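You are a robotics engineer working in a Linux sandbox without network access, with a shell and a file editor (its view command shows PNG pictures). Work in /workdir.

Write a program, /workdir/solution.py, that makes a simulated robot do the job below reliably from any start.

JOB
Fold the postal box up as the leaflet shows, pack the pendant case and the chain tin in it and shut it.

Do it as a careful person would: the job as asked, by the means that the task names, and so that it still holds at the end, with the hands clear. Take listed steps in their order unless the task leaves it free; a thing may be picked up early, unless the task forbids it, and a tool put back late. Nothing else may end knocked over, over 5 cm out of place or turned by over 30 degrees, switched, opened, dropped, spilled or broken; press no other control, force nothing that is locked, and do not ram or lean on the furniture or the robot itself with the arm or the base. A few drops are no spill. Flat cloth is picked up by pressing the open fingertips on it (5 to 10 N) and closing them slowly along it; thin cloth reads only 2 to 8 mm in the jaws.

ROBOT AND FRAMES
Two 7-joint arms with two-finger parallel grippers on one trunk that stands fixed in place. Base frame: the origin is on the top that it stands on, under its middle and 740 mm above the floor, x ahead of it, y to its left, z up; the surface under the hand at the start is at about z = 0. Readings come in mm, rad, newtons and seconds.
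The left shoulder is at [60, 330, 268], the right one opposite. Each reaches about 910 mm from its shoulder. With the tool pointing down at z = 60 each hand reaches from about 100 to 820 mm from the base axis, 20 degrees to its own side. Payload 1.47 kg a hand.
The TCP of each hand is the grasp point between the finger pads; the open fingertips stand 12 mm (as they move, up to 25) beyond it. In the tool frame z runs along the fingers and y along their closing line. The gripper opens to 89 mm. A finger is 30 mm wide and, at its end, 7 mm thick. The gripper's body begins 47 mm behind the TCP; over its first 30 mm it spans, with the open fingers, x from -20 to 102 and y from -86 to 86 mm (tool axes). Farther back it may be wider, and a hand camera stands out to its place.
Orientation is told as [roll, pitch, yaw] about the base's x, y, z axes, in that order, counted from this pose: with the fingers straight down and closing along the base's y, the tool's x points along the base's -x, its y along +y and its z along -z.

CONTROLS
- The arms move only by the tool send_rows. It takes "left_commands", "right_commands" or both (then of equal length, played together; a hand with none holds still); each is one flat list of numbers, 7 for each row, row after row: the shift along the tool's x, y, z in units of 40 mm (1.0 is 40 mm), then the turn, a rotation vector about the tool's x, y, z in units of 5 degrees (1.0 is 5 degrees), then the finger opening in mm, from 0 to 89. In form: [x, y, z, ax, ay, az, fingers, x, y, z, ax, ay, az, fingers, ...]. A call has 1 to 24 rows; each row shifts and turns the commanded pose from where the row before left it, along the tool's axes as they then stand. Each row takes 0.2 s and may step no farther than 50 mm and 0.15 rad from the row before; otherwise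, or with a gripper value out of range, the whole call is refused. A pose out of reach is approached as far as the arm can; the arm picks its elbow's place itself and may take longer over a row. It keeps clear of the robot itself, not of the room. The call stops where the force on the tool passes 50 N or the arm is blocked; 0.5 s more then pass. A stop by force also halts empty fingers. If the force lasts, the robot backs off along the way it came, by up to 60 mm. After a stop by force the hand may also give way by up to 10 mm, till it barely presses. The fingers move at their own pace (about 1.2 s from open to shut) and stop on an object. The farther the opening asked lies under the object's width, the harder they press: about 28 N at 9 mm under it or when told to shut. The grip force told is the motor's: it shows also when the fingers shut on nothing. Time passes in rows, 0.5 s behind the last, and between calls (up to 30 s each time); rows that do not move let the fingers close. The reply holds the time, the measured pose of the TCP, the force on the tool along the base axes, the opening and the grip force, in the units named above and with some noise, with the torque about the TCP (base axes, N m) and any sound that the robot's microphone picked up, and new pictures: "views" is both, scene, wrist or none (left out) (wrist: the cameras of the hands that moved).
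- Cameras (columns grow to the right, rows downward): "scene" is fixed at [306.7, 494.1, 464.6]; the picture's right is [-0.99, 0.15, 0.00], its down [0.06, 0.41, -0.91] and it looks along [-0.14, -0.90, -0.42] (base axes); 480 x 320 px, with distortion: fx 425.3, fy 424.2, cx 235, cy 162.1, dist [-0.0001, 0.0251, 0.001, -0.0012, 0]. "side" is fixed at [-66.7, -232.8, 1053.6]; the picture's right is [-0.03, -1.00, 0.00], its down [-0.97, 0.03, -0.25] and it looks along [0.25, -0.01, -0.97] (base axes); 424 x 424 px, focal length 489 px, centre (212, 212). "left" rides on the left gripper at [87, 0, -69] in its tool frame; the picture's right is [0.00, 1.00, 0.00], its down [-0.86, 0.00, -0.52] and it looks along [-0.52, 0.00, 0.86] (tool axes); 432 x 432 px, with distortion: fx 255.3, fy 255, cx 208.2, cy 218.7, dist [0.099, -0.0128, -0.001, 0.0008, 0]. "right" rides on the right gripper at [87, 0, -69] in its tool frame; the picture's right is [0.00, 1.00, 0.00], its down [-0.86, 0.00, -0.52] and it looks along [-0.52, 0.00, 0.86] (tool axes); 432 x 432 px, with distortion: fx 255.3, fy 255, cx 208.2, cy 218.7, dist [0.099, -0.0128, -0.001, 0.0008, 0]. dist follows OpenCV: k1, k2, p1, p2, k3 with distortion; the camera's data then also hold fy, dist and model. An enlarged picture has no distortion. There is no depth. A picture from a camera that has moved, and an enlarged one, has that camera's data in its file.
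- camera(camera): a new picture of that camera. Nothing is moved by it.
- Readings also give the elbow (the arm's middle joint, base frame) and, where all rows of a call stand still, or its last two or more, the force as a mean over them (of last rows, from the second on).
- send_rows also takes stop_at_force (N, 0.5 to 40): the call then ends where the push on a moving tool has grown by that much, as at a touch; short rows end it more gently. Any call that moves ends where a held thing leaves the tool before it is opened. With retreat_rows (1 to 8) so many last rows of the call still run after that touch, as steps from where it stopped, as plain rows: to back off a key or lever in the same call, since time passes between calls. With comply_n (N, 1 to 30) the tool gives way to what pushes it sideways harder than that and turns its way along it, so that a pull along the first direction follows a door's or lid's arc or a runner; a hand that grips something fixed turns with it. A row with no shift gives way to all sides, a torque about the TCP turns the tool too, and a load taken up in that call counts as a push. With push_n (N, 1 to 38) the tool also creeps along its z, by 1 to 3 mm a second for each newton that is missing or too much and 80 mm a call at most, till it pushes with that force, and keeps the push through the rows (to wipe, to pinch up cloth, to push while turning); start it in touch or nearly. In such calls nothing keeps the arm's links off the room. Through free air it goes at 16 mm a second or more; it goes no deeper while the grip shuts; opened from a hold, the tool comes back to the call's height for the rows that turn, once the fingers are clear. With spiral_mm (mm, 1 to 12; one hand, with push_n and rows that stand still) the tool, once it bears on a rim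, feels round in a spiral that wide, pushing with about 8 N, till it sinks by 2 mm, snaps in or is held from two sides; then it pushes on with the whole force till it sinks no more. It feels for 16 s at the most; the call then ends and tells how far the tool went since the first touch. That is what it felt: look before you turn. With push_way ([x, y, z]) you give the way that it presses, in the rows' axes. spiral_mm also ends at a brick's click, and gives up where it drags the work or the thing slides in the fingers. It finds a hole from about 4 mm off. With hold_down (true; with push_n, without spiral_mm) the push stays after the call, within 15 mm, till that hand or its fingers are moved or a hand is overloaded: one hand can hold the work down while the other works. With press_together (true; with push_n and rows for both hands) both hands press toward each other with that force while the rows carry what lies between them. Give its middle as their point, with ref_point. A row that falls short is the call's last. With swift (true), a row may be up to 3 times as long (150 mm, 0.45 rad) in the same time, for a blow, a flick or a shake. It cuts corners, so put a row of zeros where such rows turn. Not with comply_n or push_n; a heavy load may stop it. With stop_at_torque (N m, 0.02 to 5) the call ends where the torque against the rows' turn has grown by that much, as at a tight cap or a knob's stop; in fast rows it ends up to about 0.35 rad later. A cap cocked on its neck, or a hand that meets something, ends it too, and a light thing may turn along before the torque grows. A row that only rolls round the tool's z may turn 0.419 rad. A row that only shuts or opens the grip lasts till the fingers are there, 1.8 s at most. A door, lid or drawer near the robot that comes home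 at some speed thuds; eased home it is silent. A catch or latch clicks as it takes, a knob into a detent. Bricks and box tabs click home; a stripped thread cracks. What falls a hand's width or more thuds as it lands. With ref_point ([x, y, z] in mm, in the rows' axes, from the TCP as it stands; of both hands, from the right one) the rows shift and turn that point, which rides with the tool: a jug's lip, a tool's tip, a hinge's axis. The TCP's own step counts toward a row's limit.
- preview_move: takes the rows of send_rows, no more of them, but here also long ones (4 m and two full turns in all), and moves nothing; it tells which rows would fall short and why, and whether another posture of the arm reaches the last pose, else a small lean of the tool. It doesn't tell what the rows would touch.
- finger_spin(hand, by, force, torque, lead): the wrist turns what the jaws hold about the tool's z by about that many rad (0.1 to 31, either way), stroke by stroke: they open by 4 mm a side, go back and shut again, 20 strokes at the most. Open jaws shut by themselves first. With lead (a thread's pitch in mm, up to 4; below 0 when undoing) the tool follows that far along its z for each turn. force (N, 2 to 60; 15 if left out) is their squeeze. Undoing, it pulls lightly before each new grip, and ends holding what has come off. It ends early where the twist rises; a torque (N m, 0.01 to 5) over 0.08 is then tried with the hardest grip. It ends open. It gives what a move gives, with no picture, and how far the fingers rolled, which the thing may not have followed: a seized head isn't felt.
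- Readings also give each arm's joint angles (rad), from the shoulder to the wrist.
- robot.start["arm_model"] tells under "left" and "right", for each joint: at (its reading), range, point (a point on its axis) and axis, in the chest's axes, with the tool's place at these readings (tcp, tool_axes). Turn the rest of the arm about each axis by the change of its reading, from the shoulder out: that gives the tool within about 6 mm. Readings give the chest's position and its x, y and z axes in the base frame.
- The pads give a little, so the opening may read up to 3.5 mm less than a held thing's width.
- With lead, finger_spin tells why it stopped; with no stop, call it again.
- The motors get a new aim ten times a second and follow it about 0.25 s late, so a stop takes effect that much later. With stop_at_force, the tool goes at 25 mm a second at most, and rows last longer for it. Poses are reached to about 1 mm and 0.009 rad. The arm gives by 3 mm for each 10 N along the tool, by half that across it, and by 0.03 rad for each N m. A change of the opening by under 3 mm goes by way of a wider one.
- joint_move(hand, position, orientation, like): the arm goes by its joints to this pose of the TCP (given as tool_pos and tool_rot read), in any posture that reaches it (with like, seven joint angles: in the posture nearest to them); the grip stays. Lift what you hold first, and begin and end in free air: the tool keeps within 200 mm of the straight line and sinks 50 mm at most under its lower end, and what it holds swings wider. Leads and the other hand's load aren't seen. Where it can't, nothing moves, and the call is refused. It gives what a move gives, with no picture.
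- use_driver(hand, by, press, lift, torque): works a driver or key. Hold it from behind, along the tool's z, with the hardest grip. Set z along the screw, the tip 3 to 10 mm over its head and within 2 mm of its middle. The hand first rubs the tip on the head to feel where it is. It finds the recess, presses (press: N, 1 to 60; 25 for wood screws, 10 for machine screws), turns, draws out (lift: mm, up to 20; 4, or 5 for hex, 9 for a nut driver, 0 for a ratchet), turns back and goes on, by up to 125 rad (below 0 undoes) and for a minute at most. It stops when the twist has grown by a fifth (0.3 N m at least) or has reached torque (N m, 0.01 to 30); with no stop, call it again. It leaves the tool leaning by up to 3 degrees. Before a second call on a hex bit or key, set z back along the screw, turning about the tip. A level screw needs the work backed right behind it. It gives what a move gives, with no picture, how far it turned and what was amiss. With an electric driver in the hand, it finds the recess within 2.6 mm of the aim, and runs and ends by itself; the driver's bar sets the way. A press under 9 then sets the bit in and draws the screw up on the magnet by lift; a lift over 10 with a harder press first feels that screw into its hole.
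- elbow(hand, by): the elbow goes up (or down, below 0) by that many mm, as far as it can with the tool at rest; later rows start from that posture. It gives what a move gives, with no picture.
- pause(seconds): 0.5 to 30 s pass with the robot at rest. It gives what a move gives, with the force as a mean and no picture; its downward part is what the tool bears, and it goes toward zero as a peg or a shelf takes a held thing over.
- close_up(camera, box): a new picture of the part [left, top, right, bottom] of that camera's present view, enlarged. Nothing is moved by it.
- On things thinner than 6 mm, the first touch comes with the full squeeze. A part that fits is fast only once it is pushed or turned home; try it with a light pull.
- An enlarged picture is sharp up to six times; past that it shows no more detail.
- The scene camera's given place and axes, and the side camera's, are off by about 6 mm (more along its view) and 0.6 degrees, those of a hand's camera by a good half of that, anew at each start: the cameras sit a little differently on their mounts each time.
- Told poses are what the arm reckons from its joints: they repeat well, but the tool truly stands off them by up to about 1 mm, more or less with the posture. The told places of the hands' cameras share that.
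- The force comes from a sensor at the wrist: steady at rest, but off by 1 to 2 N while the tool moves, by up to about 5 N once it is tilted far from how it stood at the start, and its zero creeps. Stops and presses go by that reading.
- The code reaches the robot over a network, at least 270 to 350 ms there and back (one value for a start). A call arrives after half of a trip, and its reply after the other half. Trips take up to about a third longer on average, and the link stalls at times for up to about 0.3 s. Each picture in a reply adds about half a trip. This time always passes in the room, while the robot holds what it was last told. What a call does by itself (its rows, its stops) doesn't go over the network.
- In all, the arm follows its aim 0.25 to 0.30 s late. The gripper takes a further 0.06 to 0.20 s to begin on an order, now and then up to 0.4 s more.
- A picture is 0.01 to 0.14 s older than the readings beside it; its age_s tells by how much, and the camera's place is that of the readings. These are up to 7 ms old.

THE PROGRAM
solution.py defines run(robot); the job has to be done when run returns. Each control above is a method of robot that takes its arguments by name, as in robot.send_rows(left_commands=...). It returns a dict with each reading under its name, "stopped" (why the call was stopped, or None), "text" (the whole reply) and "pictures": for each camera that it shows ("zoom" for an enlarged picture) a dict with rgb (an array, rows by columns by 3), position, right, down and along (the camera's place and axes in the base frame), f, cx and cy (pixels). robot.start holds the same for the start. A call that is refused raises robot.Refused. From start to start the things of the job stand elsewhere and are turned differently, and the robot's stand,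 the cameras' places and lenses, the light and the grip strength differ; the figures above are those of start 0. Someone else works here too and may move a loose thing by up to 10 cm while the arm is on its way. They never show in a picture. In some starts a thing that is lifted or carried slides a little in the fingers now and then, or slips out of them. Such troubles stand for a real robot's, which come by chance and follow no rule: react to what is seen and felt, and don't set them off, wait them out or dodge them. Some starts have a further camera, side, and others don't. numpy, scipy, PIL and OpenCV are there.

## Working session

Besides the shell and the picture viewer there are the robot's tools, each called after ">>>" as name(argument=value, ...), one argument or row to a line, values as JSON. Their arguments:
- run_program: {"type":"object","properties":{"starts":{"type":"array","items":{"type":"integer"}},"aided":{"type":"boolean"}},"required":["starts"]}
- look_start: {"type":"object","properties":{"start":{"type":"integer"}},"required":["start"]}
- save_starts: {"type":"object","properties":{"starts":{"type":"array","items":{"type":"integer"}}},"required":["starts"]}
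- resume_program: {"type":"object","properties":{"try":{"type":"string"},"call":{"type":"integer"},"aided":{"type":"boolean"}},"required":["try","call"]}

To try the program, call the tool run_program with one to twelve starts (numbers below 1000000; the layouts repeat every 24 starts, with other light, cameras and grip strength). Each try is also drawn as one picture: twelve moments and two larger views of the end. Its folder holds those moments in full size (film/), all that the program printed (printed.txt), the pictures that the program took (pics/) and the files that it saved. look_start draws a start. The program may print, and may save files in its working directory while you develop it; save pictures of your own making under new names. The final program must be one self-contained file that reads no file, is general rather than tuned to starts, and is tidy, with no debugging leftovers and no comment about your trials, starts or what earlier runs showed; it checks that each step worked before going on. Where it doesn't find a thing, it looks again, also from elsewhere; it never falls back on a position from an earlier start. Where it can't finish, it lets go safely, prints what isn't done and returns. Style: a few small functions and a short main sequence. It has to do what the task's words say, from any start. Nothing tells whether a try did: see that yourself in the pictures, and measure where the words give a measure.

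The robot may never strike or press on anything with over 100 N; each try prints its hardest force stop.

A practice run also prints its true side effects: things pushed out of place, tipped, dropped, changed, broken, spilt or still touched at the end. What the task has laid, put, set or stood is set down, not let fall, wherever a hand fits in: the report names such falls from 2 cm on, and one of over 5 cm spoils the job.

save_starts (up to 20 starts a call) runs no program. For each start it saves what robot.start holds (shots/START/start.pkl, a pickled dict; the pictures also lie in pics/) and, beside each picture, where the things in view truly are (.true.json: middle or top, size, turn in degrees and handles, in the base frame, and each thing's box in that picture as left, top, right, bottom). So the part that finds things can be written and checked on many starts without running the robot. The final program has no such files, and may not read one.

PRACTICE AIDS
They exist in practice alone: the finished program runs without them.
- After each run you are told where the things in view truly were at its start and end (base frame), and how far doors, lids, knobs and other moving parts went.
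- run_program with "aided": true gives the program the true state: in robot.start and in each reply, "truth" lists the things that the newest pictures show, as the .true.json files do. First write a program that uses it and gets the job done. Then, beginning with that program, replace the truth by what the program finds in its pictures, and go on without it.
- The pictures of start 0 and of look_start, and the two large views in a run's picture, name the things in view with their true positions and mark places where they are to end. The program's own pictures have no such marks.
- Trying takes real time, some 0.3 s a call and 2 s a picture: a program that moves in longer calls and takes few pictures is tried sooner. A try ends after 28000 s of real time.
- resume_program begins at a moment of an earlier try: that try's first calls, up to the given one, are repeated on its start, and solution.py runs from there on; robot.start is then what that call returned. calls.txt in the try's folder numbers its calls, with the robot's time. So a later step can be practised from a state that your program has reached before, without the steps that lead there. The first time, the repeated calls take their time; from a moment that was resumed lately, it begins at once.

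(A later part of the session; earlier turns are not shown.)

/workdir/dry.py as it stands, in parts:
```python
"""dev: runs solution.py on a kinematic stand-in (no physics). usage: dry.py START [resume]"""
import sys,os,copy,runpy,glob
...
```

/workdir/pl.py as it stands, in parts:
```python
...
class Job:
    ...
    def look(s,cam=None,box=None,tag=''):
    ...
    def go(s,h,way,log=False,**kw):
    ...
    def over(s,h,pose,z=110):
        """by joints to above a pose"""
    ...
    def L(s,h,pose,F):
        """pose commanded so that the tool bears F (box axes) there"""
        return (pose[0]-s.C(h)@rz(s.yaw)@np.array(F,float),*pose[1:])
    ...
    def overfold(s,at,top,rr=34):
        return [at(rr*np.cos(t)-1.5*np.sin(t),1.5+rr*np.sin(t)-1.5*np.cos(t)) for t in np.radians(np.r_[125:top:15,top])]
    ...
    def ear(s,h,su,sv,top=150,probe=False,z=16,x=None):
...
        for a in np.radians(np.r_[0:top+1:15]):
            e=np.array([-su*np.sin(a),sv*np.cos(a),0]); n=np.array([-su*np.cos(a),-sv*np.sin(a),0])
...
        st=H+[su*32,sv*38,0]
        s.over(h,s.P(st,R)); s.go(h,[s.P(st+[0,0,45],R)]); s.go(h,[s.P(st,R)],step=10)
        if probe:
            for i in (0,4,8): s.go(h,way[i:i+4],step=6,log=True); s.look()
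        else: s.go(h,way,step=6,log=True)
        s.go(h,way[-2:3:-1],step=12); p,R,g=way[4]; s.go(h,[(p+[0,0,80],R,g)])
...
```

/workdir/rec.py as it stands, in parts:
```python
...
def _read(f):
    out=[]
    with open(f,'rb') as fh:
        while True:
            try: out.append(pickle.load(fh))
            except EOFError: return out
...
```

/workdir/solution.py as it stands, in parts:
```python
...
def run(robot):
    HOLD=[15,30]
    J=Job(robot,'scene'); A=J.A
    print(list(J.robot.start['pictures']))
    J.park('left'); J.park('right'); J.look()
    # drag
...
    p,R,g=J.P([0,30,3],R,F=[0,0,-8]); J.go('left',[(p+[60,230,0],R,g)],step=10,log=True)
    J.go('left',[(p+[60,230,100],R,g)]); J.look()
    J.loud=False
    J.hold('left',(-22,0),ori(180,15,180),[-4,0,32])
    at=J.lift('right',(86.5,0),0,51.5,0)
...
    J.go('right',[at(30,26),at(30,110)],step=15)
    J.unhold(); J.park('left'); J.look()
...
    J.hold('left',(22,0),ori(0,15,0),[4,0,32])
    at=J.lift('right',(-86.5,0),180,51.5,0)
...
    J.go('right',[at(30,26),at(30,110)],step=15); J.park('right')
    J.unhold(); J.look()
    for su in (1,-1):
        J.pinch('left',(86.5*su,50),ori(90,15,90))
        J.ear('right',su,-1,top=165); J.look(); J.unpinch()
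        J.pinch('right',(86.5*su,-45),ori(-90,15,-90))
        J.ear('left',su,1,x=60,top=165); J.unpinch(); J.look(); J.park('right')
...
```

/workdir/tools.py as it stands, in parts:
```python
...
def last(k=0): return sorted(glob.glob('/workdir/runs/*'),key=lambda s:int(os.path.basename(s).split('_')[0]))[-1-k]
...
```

View /workdir/v/s.png

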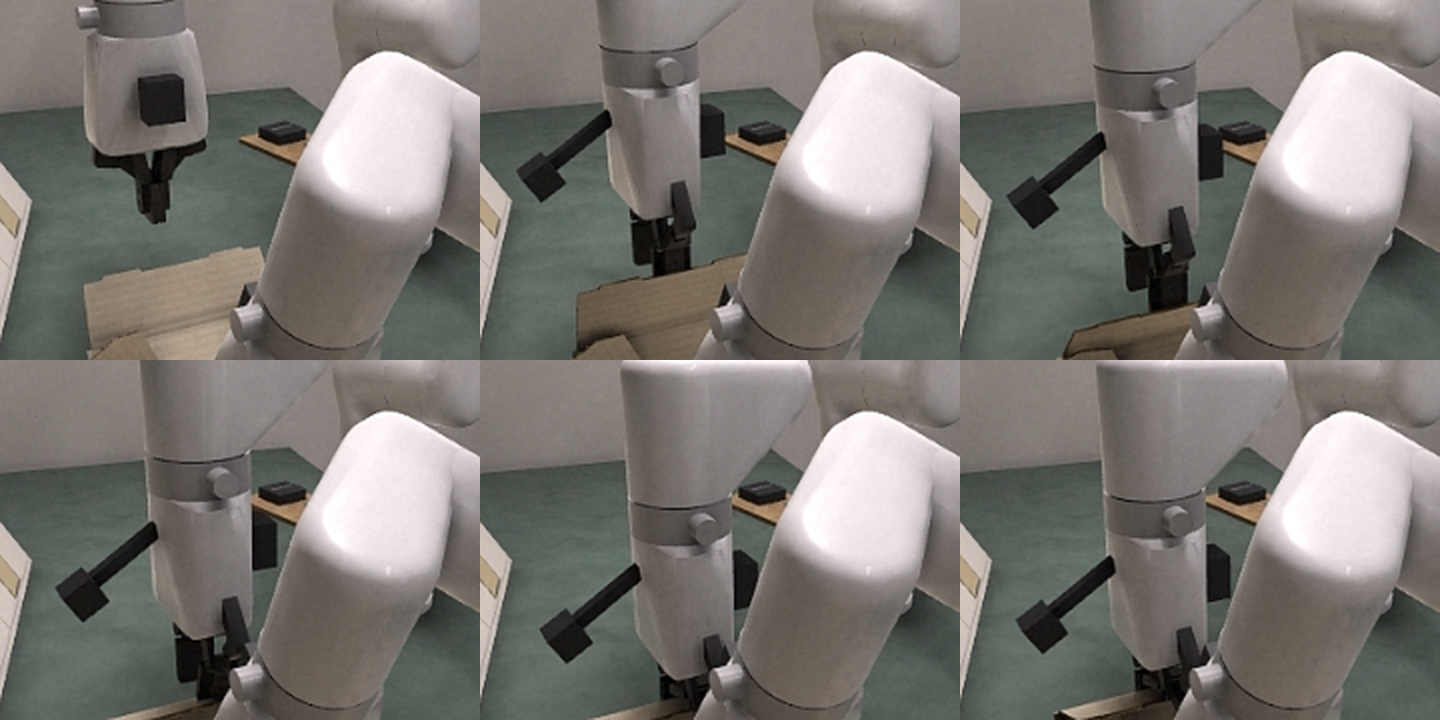

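```bash
cd /workdir
python3 - <<'E'
s=open('solution.py').read()
s=s.replace("J.go('right',[J.L('right',w,[2,0,2]) for w in J.overfold(at,139)],step=6,log=True); J.look(tag='held'); J.robot.pause(seconds=HOLD.pop(0))","over(at,1,151,8)")
s=s.replace("J.go('right',[J.L('right',w,[-2,0,2]) for w in J.overfold(at,139)],step=6,log=True); J.look(tag='held'); J.robot.pause(seconds=HOLD.pop(0))","over(at,-1,151,14)")
s=s.replace("    HOLD=[15,30]\n","""    def over(at,su,top,T):
        J.loud=True
        way=J.overfold(at,top,38)
        J.go('right',[J.L('right',w,[2*su,0,2]) for w in way[:-1]]+[J.L('right',way[-1],[4*su,0,12])],step=6,log=True); J.look(tag='held'); J.robot.pause(seconds=T)
        J.loud=False
""")
s=s.replace("top=165","top=170")
open('solution.py','w').write(s)
s=open('pl.py').read()
s=s.replace("np.r_[0:top+1:15]","np.r_[0:top:15,top]")
open('pl.py','w').write(s)
E
sed -n '22,25p' runs/023*/calls.txt; echo 23 23 > resume.txt; python3 dry.py 19 r >/dev/null
```

```text
22 52.6 s send_rows
23 56.7 s send_rows
24 59.2 s send_rows
25 59.5 s camera
!! hands 5.8 call 1
!! hands 5.8 call 30
!! hands 7.8 call 63
!! posture 93 left [1.13, -0.37, -0.03, 2.78, 0.16, 0.49, 2.68]
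!! hands 7.4 call 97
!! hands 7.4 call 98
dry ok 145
```

>>> resume_program(
  try="runs/023_start19",
  call=23,
  aided=true,
)

```text
start 19: the program ran to its end; ended at 374 s after 148 calls; force stops 1, the hardest at 52 N; side effects: none; picture: runs/024_start19/film.png
truly, at the start (base frame, mm): postal box middle [247.0, -236.0, 2.0], turned 24.0 degrees; pendant case middle [55.0, -698.0, 19.0], turned -161.0 degrees; postal box inside top [247.0, -235.0, 3.0], turned 24.0 degrees; chain tin middle [25.0, -609.0, 18.0], turned -161.0 degrees; postal box right back ear middle [311.0, -103.0, 2.0], turned to 0.0 degrees (shut 90.0, open 0.0); postal box right side middle [350.0, -192.0, 2.0], turned to -0.0 degrees (shut 90.0, open 0.0); postal box right lid wing middle [263.0, -20.0, 2.0], turned to 0.0 degrees (shut 90.0, open 0.0); order board middle [40.0, -654.0, 5.0], turned -161.0 degrees; postal box right front ear middle [389.0, -281.0, 2.0], turned to -0.0 degrees (shut 90.0, open 0.0); postal box back wall middle [209.0, -147.0, 2.0], turned to -0.0 degrees (shut 90.0, open 0.0); postal box lid middle [172.0, -63.0, 2.0], turned to 0.0 degrees (shut 90.0, open 0.0); postal box leaflet middle [561.0, -379.0, 133.0], turned -98.0 degrees; postal box lid flap middle [137.0, 17.0, 2.0], turned to 0.0 degrees (shut 90.0, open 0.0); postal box front wall middle [286.0, -326.0, 2.0], turned to -0.0 degrees (shut 90.0, open 0.0); postal box wall top middle [298.0, -352.0, 2.0], turned to -0.0 degrees (shut 90.0, open 0.0); polishing cloth middle [336.0, 296.0, 17.0], its own corners [[271.0, 356.0, 12.0], [249.0, 283.0, 10.0], [399.0, 276.0, 1.0], [387.0, 393.0, 1.0]], 25% lying open
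truly, at the end (base frame, mm): postal box middle [316.0, -37.0, 2.0], turned 7.0 degrees; pendant case middle [55.0, -698.0, 19.0], turned -161.0 degrees; postal box inside top [316.0, -36.0, 3.0], turned 7.0 degrees; chain tin middle [25.0, -609.0, 18.0], turned -161.0 degrees; postal box inner wall middle [327.0, -120.0, 64.0], turned to 33.6 degrees (shut 90.0, open 0.0); postal box wall top middle [329.0, -140.0, 44.0], turned to 55.6 degrees (shut 90.0, open 0.0); postal box front wall middle [327.0, -125.0, 21.0], turned to 50.3 degrees (shut 90.0, open 0.0); postal box right front ear middle [382.0, -99.0, 27.0], turned to 87.2 degrees (shut 90.0, open 0.0); postal box left front ear middle [268.0, -113.0, 27.0], turned to 87.3 degrees (shut 90.0, open 0.0); postal box right side middle [402.0, -27.0, 27.0], turned to 89.9 degrees (shut 90.0, open 0.0); postal box left side middle [230.0, -48.0, 27.0], turned to 90.0 degrees (shut 90.0, open 0.0); postal box right back ear middle [365.0, 40.0, 27.0], turned to 85.2 degrees (shut 90.0, open 0.0); postal box left back ear middle [250.0, 26.0, 27.0], turned to 83.8 degrees (shut 90.0, open 0.0); postal box back wall middle [304.0, 59.0, 2.0], turned to 0.0 degrees (shut 90.0, open 0.0); polishing cloth middle [363.0, 314.0, 17.0], its own corners [[286.0, 367.0, 27.0], [274.0, 287.0, 16.0], [433.0, 312.0, 1.0], [383.0, 419.0, 1.0]], 26% lying open; postal box lid flap middle [282.0, 237.0, 2.0], turned to 0.1 degrees (shut 90.0, open 0.0)
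truly, parts that move: postal box right back ear turns from 90 (shut) to 0 (open) degrees: 0 at the start, -61.7 to 164.3 on the way, 85.2 at the end; postal box right side turns from 90 (shut) to 0 (open) degrees: -0 at the start, -0 to 155.7 on the way, 89.9 at the end; postal box right lid wing turns from 90 (shut) to 0 (open) degrees: 0 at the start, 0 to 0.2 on the way, 0.1 at the end; postal box right front ear turns from 90 (shut) to 0 (open) degrees: -0 at the start, -61.8 to 96.9 on the way, 87.2 at the end; postal box back wall turns from 90 (shut) to 0 (open) degrees: -0 at the start, -1.2 to 0.2 on the way, 0 at the end; postal box lid turns from 90 (shut) to 0 (open) degrees: 0 at the start, -0.3 to 0.1 on the way, -0 at the end; postal box lid flap turns from 90 (shut) to 0 (open) degrees: 0 at the start, 0 to 0.1 on the way, 0.1 at the end; postal box front wall turns from 90 (shut) to 0 (open) degrees: -0 at the start, -0 to 90.5 on the way, 50.3 at the end
4  18.6] g0.0  
  [55] held [313.9 -39.6] 8.1 tilt 0 lbe=-30 lfe=-30 ls=148 rbe=-33 rfe=-33 rs=90
  [61]  [312.8 -39.1] 8.0 tilt 0 lbe=-31 lfe=-31 ls=92 rbe=-33 rfe=-33 rs=90
#70 t176 r tip[  66.2 -102.7   35.3] F[ 0.2 -1.3  0.3] g0.0 stopped in row 17 (right hand): the force on the tool passed its limit at 52 N (the readings are from after the stop); the commanded pose is now the measured one 
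  [73]  [315.9 -28.1] 7.4 tilt 0 lbe=-31 lfe=-31 ls=92 rbe=-12 rfe=72 rs=92
  [91]  [315.6 -28.1] 7.4 tilt 0 lbe=-31 lfe=-31 ls=92 rbe=86 rfe=66 rs=90
!! posture 93 left [1.1, -0.4, -0.04, 2.81, 0.17, 0.5, 2.62]
  [107]  [315.3 -28.8] 7.0 tilt 0 fw=1 lbe=-6 lfe=87 ls=90 rbe=85 rfe=66 rs=90
  [125]  [315.3 -29.1] 7.0 tilt 0 fw=1 lbe=84 lfe=85 ls=90 rbe=85 rfe=66 rs=90
  [145]  [315.3 -29.3] 7.0 tilt 0 fw=82 iw=2 lbe=84 lfe=89 ls=89 rbe=85 rfe=87 rs=76 wt=19
  [147]  [315.4 -29.3] 6.9 tilt 0 fw=40 iw=2 lbe=84 lfe=87 ls=89 rbe=85 rfe=72 rs=76 wt=19
#152 t348 l tip[ 0.2 35.7  9.3] F[-0.9  2.7 31.4] g0.0 r tip[ -0.1 -98.9  73. ] F[-1.3 -1.1  0.2] g49.9  
  [153]  [315.6 -29.5] 6.9 tilt 0 fw=80 iw=4 lbe=84 lfe=89 ls=88 rbe=85 rfe=87 rs=76 wt=25
#154 t350 l tip[ 0.  35.9  9.3] F[-0.6  2.5 30.4] g0.0 r tip[  0.3 -70.3  75. ] F[-0.3 -0.8  2.8] g50.6  
  [155]  [315.6 -29.5] 6.9 tilt 0 fw=90 iw=8 lbe=84 lfe=90 ls=88 rbe=85 rfe=96 rs=78 wt=33
#156 t353 l tip[ 0.  35.9  9.3] F[-0.6  2.4 30.6] g0.0 r tip[ -0.1 -57.8  55.7] F[-0.4 -1.1  4.9] g50.6  
  [157]  [315.6 -29.5] 6.9 tilt 0 fw=90 iw=25 lbe=84 lfe=90 ls=88 rbe=85 rfe=97 rs=81 wt=49
#158 t356 l tip[ 0.  35.9  9.3] F[-0.9  2.6 31.1] g0.0 r tip[ -0.2 -57.4  35.1] F[-0.5  0.1  2.9] g44.8  
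  [159]  [315.6 -29.6] 6.9 tilt 0 fw=88 iw=22 lbe=84 lfe=90 ls=89 rbe=85 rfe=90 rs=89 wt=91
#160 t358 l tip[-0.2 36.7 10. ] F[-1.4  1.7  5. ] g0.0 r tip[  0.4 -58.8  27. ] F[-0.3  0.9  2.5] g30.1 stopped in row 5 (right hand): the held thing left the tool; the commanded pose is now the measured one 
  [161]  [315.6 -29.8] 6.9 tilt 0 fw=88 iw=42 lbe=84 lfe=90 ls=90 rbe=85 rfe=90 rs=90 wt=97
#162 t360 r tip[  0.8 -64.4  23.7] F[-0.2  4.2  6.2] g19.5  
  [163]  [316.  -30.3] 7.1 tilt 0 fw=89 iw=62 lbe=84 lfe=90 ls=90 rbe=85 rfe=90 rs=90 wt=97
#164 t362 r tip[  0.6 -66.   23.9] F[-2.4  3.9  8. ] g19.2  
  [165]  [316.1 -32.1] 7.2 tilt 0 fw=89 iw=64 lbe=84 lfe=90 ls=90 rbe=85 rfe=90 rs=90 wt=96
#166 t364 r tip[  0.7 -63.9  25.2] F[-0.3  1.7  2.4] g30.7  
  [171]  [316.  -37.2] 7.1 tilt 0 fw=50 iw=34 lbe=84 lfe=87 ls=90 rbe=85 rfe=87 rs=90 wt=56
```

```bash
cd /workdir; head -9 runs/024*/printed.txt | sed -e 's/ g0.0//g' | cut -c1-140; python3 - <<'E'
from tools import *
from rec import _read
R=_read(last()+'/rec.pkl')
print(R[160][2]['text'][:700]); print([ (i,r['sounds'] if 'sounds' in r else r.get('sound')) for i,(n,k,r) in enumerate(R) if isinstance(r,dict) and (r.get('sound') or r.get('sounds'))]); print(R[160][2].keys())
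E
```

```text
resume check 56.7 56.7 [[-0.2, 0.1, 0.1], [0.0, -0.1, 0.1]]
#24 t61 l tip[-21.1  -0.    6.1] F[-2.7  0.7 30. ] r tip[71.3 -0.  23.5] F[ 5.3 -2.4 20.1]  
  [25] held [ 289.2 -117. ] 25.2 tilt 0 rbe=-28 rfe=-28 rs=148
  [31]  [ 289.2 -116.3] 25.3 tilt 0 rbe=-33 rfe=-33 rs=92
  [41]  [313. -40.] 8.0 tilt 0 rbe=-33 rfe=-33
#54 t130 l tip[21.7 -0.2  5.5] F[ 3.8 -0.  27.5] r tip[-70.8  -0.7  22.9] F[-13.3  -1.4  18.6]  
  [55] held [313.9 -39.6] 8.1 tilt 0 lbe=-30 lfe=-30 ls=148 rbe=-33 rfe=-33 rs=90
  [61]  [312.8 -39.1] 8.0 tilt 0 lbe=-31 lfe=-31 ls=92 rbe=-33 rfe=-33 rs=90
#70 t176 r tip[  66.2 -102.7   35.3] F[ 0.2 -1.3  0.3] stopped in row 17 (right hand): the force on the tool passed its limit at 52 N (the r
t: 358.1
left_tool_pos: [309.4, 18.2, 31.7]
left_tool_rot: [0.009, -0.489, -1.449]
left_force: [-1.6, 1.5, 5.0]
left_wrist_torque: [0.12, 0.02, -0.01]
left_opening: 0.0
left_grasp_force: 16.2
left_joint angles: [1.122, 0.133, -0.178, 2.602, 1.702, 0.243, 0.995]
left_elbow: [106.9, 253.0, 552.0]
right_tool_pos: [323.3, -90.4, 51.9]
right_tool_rot: [-0.098, 0.005, -3.016]
right_force: [-0.4, 0.9, 2.5]
right_wrist_torque: [0.04, 0.02, -0.01]
right_opening: 30.1
right_grasp_force: 1.3
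right_joint angles: [0.393, -0.042, 0.333, 2.704, 0.225, 0.426, 0.398]
right_elbow: [88.1, -300.1, 563.0]
right joints allow a turn about the tool's z of: [2.618, -3.491]
chest position: [0.2, -0.0, 267.8]
chest ax
[]
dict_keys(['stopped', 'text', 't', 'left_tool_pos', 'left_tool_rot', 'left_force', 'left_wrist_torque', 'left_opening', 'left_grasp_force', 'left_joint angles', 'left_elbow', 'right_tool_pos', 'right_tool_rot', 'right_force', 'right_wrist_torque', 'right_opening', 'right_grasp_force', 'right_joint angles', 'right_elbow', "right joints allow a turn about the tool's z of", 'chest position', 'chest axes', 'stops so far', 'stopped in row 5 (right hand)', 'truth', 'pictures'])
```

```bash
cd /workdir; ls; wc -l *.py
```

```text
__pycache__
carve.pkl
carve.py
carve2.py
comp.py
dry.py
g.py
geo.py
lay.py
lib0.py
ortho.py
ov.py
pics
pl.py
rec.py
resume.txt
runs
shots
solution.py
sph.py
start0
tools.py
v
   20 carve.py
   15 carve2.py
   36 comp.py
   47 dry.py
   16 g.py
   26 geo.py
   26 lay.py
  123 lib0.py
   19 ortho.py
   14 ov.py
  152 pl.py
   36 rec.py
   41 solution.py
    9 sph.py
   23 tools.py
  603 total
```

```bash
cd /workdir; cat solution.py; echo -----; cat pl.py
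```

```text
import sys
sys.path.insert(0,'/workdir')
from pl import *
def run(robot):
    def over(at,su,top,T):
        J.loud=True
        way=J.overfold(at,top,38)
        J.go('right',[J.L('right',w,[2*su,0,2]) for w in way[:-1]]+[J.L('right',way[-1],[4*su,0,12])],step=6,log=True); J.look(tag='held'); J.robot.pause(seconds=T)
        J.loud=False
    J=Job(robot,'scene'); A=J.A
    print(list(J.robot.start['pictures']))
    J.park('left'); J.park('right'); J.look()
    # drag
    R=ori(0); J.hold0('left',(0,30),R,8,False)
    p,R,g=J.P([0,30,3],R,F=[0,0,-8]); J.go('left',[(p+[60,230,0],R,g)],step=10,log=True)
    J.go('left',[(p+[60,230,100],R,g)]); J.look()
    J.loud=False
    J.hold('left',(-22,0),ori(180,15,180),[-4,0,32])
    at=J.lift('right',(86.5,0),0,51.5,0)
    over(at,1,151,8)
    J.go('right',[at(30,26),at(30,110)],step=15)
    J.unhold(); J.park('left'); J.look()
    J.shift('right',(89,0),-90,(310,-40),8); J.park('right'); J.look()
    J.hold('left',(22,0),ori(0,15,0),[4,0,32])
    at=J.lift('right',(-86.5,0),180,51.5,0)
    over(at,-1,151,14)
    J.go('right',[at(30,26),at(30,110)],step=15); J.park('right')
    J.unhold(); J.look()
    for su in (1,-1):
        J.pinch('left',(86.5*su,50),ori(90,15,90))
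        J.ear('right',su,-1,top=170); J.look(); J.unpinch()
        J.pinch('right',(86.5*su,-45),ori(-90,15,-90))
        J.ear('left',su,1,x=60,top=170); J.unpinch(); J.look(); J.park('right')
    J.hold('left',(0,36),ori(90,27,90),[0,4,32])
    at=J.lift('right',(0,-71.6),-90,107.4,0,N=8,to=42,second=False)
    o=np.array([0,-1,0])
    J.go('right',[at(115,4),J.L('right',at(105,4),5*o)],step=6,log=True)
    J.go('right',[J.L('right',at(107*np.cos(t),min(45,107*np.sin(t)-14)),4*o) for t in np.radians([18,26,34,45,60,75])]+[at(8,45)],step=6,log=True); J.look()
    J.go('right',[at(50,45),at(100,45),at(100,110)],step=15); J.look()
    J.loud=True; J.roll('right')
    J.unhold(); J.park('left'); J.look()
-----
"""prototype helpers (aided)"""
from lib0 import *
from rec import Rec
def hbox(g):
    t=TL(g); h=g/2
    B=[(-15.5,15.5,h,h+6,t-10,t),(-15.5,15.5,h,h+13,t-40,t-10),(-15.5,15.5,h,h+27,t-55,t-40),(-20,20,0,max(53,h+42),-50,t-55)]
    B+=[(a,b,-d,-c,e,f) for a,b,c,d,e,f in B]
    B+=[(-38,38,-53,53,-150,-47),(-58,-38,-25,25,-120,-80),(38,112,-25,25,-100,-62)]
    return np.array(B,float).reshape(-1,3,2)
def hpts(g):
    out=[]
    for b in hbox(g):
        ax=[np.linspace(l,h,int((h-l)/14)+2) for l,h in b]; out.append(np.stack(np.meshgrid(*ax),-1).reshape(-1,3))
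    return np.vstack(out)
def dist(pose,P):
    p,R,g=pose; L=(P-p)@R; B=hbox(g)
    return np.linalg.norm(np.maximum(0,np.maximum(B[None,:,:,0]-L[:,None],L[:,None]-B[None,:,:,1])),axis=-1).min()
def gap(a,b): return dist(a,hpts(b[2])@b[1].T+b[0])
def dirv(a): return np.array([np.cos(np.radians(a)),np.sin(np.radians(a)),0])
def ori(x,lean=0,to=0): return Rot.from_rotvec(np.radians(lean)*dirv(to+90)).as_matrix()@tool(dirv(x))
class Job:
    def __init__(s,robot,cam='side'):
        s.robot=Rec(robot); s.A=Arms(s.robot); s.cam=cam; s.loud=True
    def look(s,cam=None,box=None,tag=''):
        r=s.robot.camera(camera=cam or s.cam) if box is None else s.robot.close_up(camera=cam or s.cam,box=box)
        t=things(r); s.t=t
        if 'postal box' in t:
            b=t['postal box']; s.c=np.array([*b['centre'][:2],0]); s.yaw=b['yaw']
            K={'postal box':(0,0),'left side':(-86.5,0),'right side':(86.5,0),'back wall':(0,71.6),'front wall':(0,-71.6)}
            if abs(t.get('back wall',{}).get('now',9))<3:
                K['lid']=(0,122.6)
                if abs(t.get('lid',{}).get('now',9))<3: K['lid flap']=(0,255.7)
            a=np.array([K[n] for n in K if n in t]); w=np.array([t[n].get('pivot',t[n].get('centre'))[:2] for n in K if n in t])
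            if len(a)>2:
                a0,w0=a-a.mean(0),w-w.mean(0); y=np.arctan2((a0[:,0]*w0[:,1]-a0[:,1]*w0[:,0]).sum(),(a0*w0).sum())
                s.yaw=np.degrees(y); s.c=np.r_[w.mean(0)-rz(s.yaw)[:2,:2]@a.mean(0),0]
            sh=lambda k:''.join(w[0] for w in k.split()) if k not in('lid','lid flap') else k[-4:]
            print(f'  [{s.robot._n}]',tag,s.c[:2],round(s.yaw,1),'tilt',b['tilt'],' '.join(f'{sh(k)}={v:.0f}' for k,v in sorted(angles(r).items()) if abs(v)>.6))
        return r
    def P(s,tip,R,g=0,F=None):
        B=rz(s.yaw); R=B@R; p=s.c+B@np.array(tip,float)-R[:,2]*TL(g)
        if F is not None: p=p+R@((R.T@(B@np.array(F,float)))/[1.5,1.5,3.4])
        return (p,R,g)
    def go(s,h,way,log=False,**kw):
        r=s.A.go(**{h:way},log=False,**kw)
        if (log and s.loud) or r['stopped'] or r.get('sound'):
            B=rz(s.yaw); o=[]
            for k in ('left','right'):
                p,R=read_pose(r,k); g=r[k+'_opening']
                if k==h or np.linalg.norm(r[k+'_force'])>4: o.append(f"{k[0]} tip{B.T@(p+R[:,2]*TL(g)-s.c)} F{B.T@r[k+'_force']} g{g}")
            print(f"#{s.robot._n} t{r['t']:.0f}",*o,r['stopped'] or '',r.get('sound') or '')
        return r
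    def over(s,h,pose,z=110):
        """by joints to above a pose"""
        p,R,g=pose; q=best_ik(h,np.r_[p[:2],z+25],R)
        p0,R0=s.A.cmd[h]
        if abs(q[6])>2.6 or abs(q[2])>.5: print('!! posture',s.robot._n,h,q.round(2).tolist(),file=__import__('sys').stderr)
        if p0[2]<z+20 or s.A.grip[h]!=g:
            s.go(h,[(np.r_[p0[:2],max(p0[2],z+25)],R0)]+([(None,None,g)] if s.A.grip[h]!=g else []))
        s.A.r=s.robot.joint_move(hand=h,position=[float(x) for x in np.r_[p[:2],z+25]],orientation=[float(x) for x in Rot.from_matrix(R@DOWN.T).as_euler('xyz')],like=[float(x) for x in q])
        s.A.cmd[h]=(np.r_[p[:2],z+25],R)
        if s.A.r['stopped']: print('jm',s.A.r['stopped']); s.A.sync(h)
    def park(s,h):
        y=1 if h=='left' else -1
        s.over(h,(np.array([300,400*y,0]),tool([1,0,0]),s.A.grip[h]),z=200)
    def hold0(s,h,uv,R,N=25,fix=True):
        low=max(abs(R[2,0])*15,abs(R[2,1])*3.5)
        s.over(h,s.P([*uv,0],R)); s.go(h,[s.P([*uv,3+low+6],R)])
        s.go(h,[s.P([*uv,3+low],R),s.P([*uv,3+low],R,F=[0,0,-N])],step=4,log=True)
    def C(s,h):
        p,R,fr=fk(h,s.A.r[h+'_joint angles']); Jv=jac(h,p+25*R[:,2],fr)[:3]*300
        return .12*np.eye(3)+.16*np.outer(R[:,2],R[:,2])+Jv*np.array([.5,.9,1.5,1.1,.8,1.6,0])*1e-6@Jv.T
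    def L(s,h,pose,F):
        """pose commanded so that the tool bears F (box axes) there"""
        return (pose[0]-s.C(h)@rz(s.yaw)@np.array(F,float),*pose[1:])
    def press(s,h,F,tol=2.5,n=3):
        for k in range(n):
            e=np.array(F)-s.tip(h)[1]
            if np.linalg.norm(e)<tol: break
            s.go(h,[s.L(h,(*s.A.cmd[h],s.A.grip[h]),e)],step=4,log=True)
    def hold(s,h,uv,R,F):
        low=max(abs(R[2,0])*15,abs(R[2,1])*3.5); at=s.P([*uv,3+low],R)
        s.over(h,at); s.go(h,[s.P([*uv,3+low+6],R)])
        s.go(h,[at,s.L(h,at,F)],step=4,log=True); s.press(h,F,4)
        s.held=(h,uv,R,low)
    def unhold(s,up=100):
        h,uv,R,low=s.held
        s.go(h,[s.P([*uv,3+low+1],R),s.P([*uv,3+low+12],R),s.P([*uv,up],R)])
    def tip(s,h):
        p,R=read_pose(s.A.r,h); B=rz(s.yaw); return B.T@(p+R[:,2]*TL(s.A.r[h+'_opening'])-s.c),B.T@s.A.r[h+'_force']
    def lift(s,h,hinge,out,w,x,N=11,to=38,second=True):
        o=dirv(out); R=ori(out+x); H=np.r_[hinge,0.]; up=np.array([0,0,1.])
        at=lambda r,z:s.P(H+o*(r+15.5)+[0,0,z],R)
        s.over(h,at(w+8,12)); s.go(h,[at(w+8,10)]); s.go(h,[s.L(h,at(w+8,0),5*up)],step=4,log=True)
        t,F=s.tip(h); z0=t[2] if F[2]>1.5 else t[2]-1
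        s.go(h,[s.L(h,at(w+4,z0),2.5*up),s.L(h,at(w,z0),2.5*up+1.5*o),s.L(h,at(w,z0),2.5*up+N*o)],step=4,log=True)
        s.press(h,2.5*up+N*o)
        t,F=s.tip(h); d=(t-H)@o-15.5-w
        s.c=s.c+rz(s.yaw)@o*d
        e=s.A.cmd[h][0]-s.L(h,at(w,z0),F)[0]; T=210/w; way=[]
        for t in np.radians(np.linspace(0,to,9)[1:]):
            rad=o*np.cos(t)+up*np.sin(t); tan=up*np.cos(t)-o*np.sin(t)
            p,Rr,g=s.L(h,at(w*np.cos(t)+1.5*np.sin(t),z0+w*np.sin(t)),N*rad-T*tan); way.append((p+e,Rr,g))
        s.go(h,way,log=True)
        z=w*np.sin(np.radians(to))
        if not second:
            s.go(h,[at(w*np.cos(np.radians(to))+4,z-4),at(w+6,z-15)],step=8); return at
        s.go(h,[at(w*.85+4,z-4),at(w+6,z-12),at(w+6,3),s.L(h,at(w-1,3),7*o)],step=6,log=True)
        s.go(h,[s.L(h,at(w*.92,12),7*o),s.L(h,at(w*.75,21),5*o),at(w*.4,25),at(0,26)],step=6,log=True)
        return at
    def overfold(s,at,top,rr=34):
        return [at(rr*np.cos(t)-1.5*np.sin(t),1.5+rr*np.sin(t)-1.5*np.cos(t)) for t in np.radians(np.r_[125:top:15,top])]
    def pinch(s,h,uv,R,z=24,g=50):
        s.over(h,s.P([*uv,z],R,g)); s.go(h,[s.P([*uv,65],R,g)]); s.go(h,[s.P([*uv,z],R,g)],step=10)
        s.go(h,[s.P([*uv,z],R,0)],log=True); s.pin=(h,uv,R,z,g)
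    def unpinch(s):
        h,uv,R,z,g=s.pin
        s.go(h,[(None,None,g)]); s.go(h,[s.P([*uv,100],R,g)])
    def ear(s,h,su,sv,top=150,probe=False,z=16,x=None):
        R=ori(90*sv if x is None else x,8,90*sv); H=np.array([86.5*su,68.3*sv,z]); way=[]
        for a in np.radians(np.r_[0:top:15,top]):
            e=np.array([-su*np.sin(a),sv*np.cos(a),0]); n=np.array([-su*np.cos(a),-sv*np.sin(a),0])
            way.append(s.P(H+38*e-(1.5+13*abs(n@R[:,1])+15.5*abs(n@R[:,0]))*n,R))
        st=H+[su*32,sv*38,0]
        s.over(h,s.P(st,R)); s.go(h,[s.P(st+[0,0,45],R)]); s.go(h,[s.P(st,R)],step=10)
        if probe:
            for i in (0,4,8): s.go(h,way[i:i+4],step=6,log=True); s.look()
        else: s.go(h,way,step=6,log=True)
        s.go(h,way[-2:3:-1],step=12); p,R,g=way[4]; s.go(h,[(p+[0,0,80],R,g)])
    def roll(s,h,x=0,probe=True):
        prof=np.array([(0,0),(3,0),(6,3),(13,10),(13,40)])
        def at(v,z,lean,g):      # inner tip edge of the leading finger
            l=np.radians(lean); return s.P([0,-71.6+v-g/2*np.cos(l),z-g/2*np.sin(l)],ori(x,lean,-90),g)
        d=lambda a:np.array([-np.cos(np.radians(a)),np.sin(np.radians(a))])
        def touch(psi,gam,lean=25,g=50,r=41):
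            n=d(psi+gam+90); l=np.radians(lean); pr=prof@np.array([[np.cos(l),np.sin(l)],[-np.sin(l),np.cos(l)]])
            c=np.array([0,1.5])+51.6*d(psi)+6.8*d(psi+.7*gam)+r*d(psi+gam)-1.5*n-pr[np.argmax(pr@n)]
            return at(*c,lean,g)
        s.over(h,at(-112,60,25,50)); s.go(h,[at(-112,60,25,50)])
        way=[touch(*a) for a in ((45,15),(58,18),(70,22),(80,28),(84,42),(82,58),(81,74),(80,90))]
        way+=[at(37,52,20,48),at(35,40,14,44),at(31,31,9,37),at(25,25,5,29),at(18,22,2,22),at(12,22,0,15)]
        for i in (0,4,6,8,10,12):
            s.go(h,way[i:i+(4 if i==0 else 2)],step=5,turn=.04,log=True); s.look()
        s.go(h,[s.P([0,-68.2,22],ori(x),0)],log=True); s.look()
        s.go(h,[(None,None,30)],log=True); s.go(h,[s.P([0,-68.2,100],ori(x),30)])
    def shift(s,h,uv,x,c,yaw,z=22):
        R=ori(x); s.over(h,s.P([*uv,0],R,45)); s.go(h,[s.P([*uv,z],R,45)])
        s.go(h,[s.P([*uv,z],R,0)],log=True)
        c0,y0=s.c,s.yaw; way=[]
        for k in np.linspace(0,1,9)[1:]:
            s.c,s.yaw=c0+k*(np.r_[c,0]-c0),y0+k*(yaw-y0); way.append(s.P([*uv,z+.5],R,0))
        s.go(h,way,step=12,turn=.06,log=True); s.go(h,[(None,None,45)]); s.go(h,[s.P([*uv,100],R,45)])
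```

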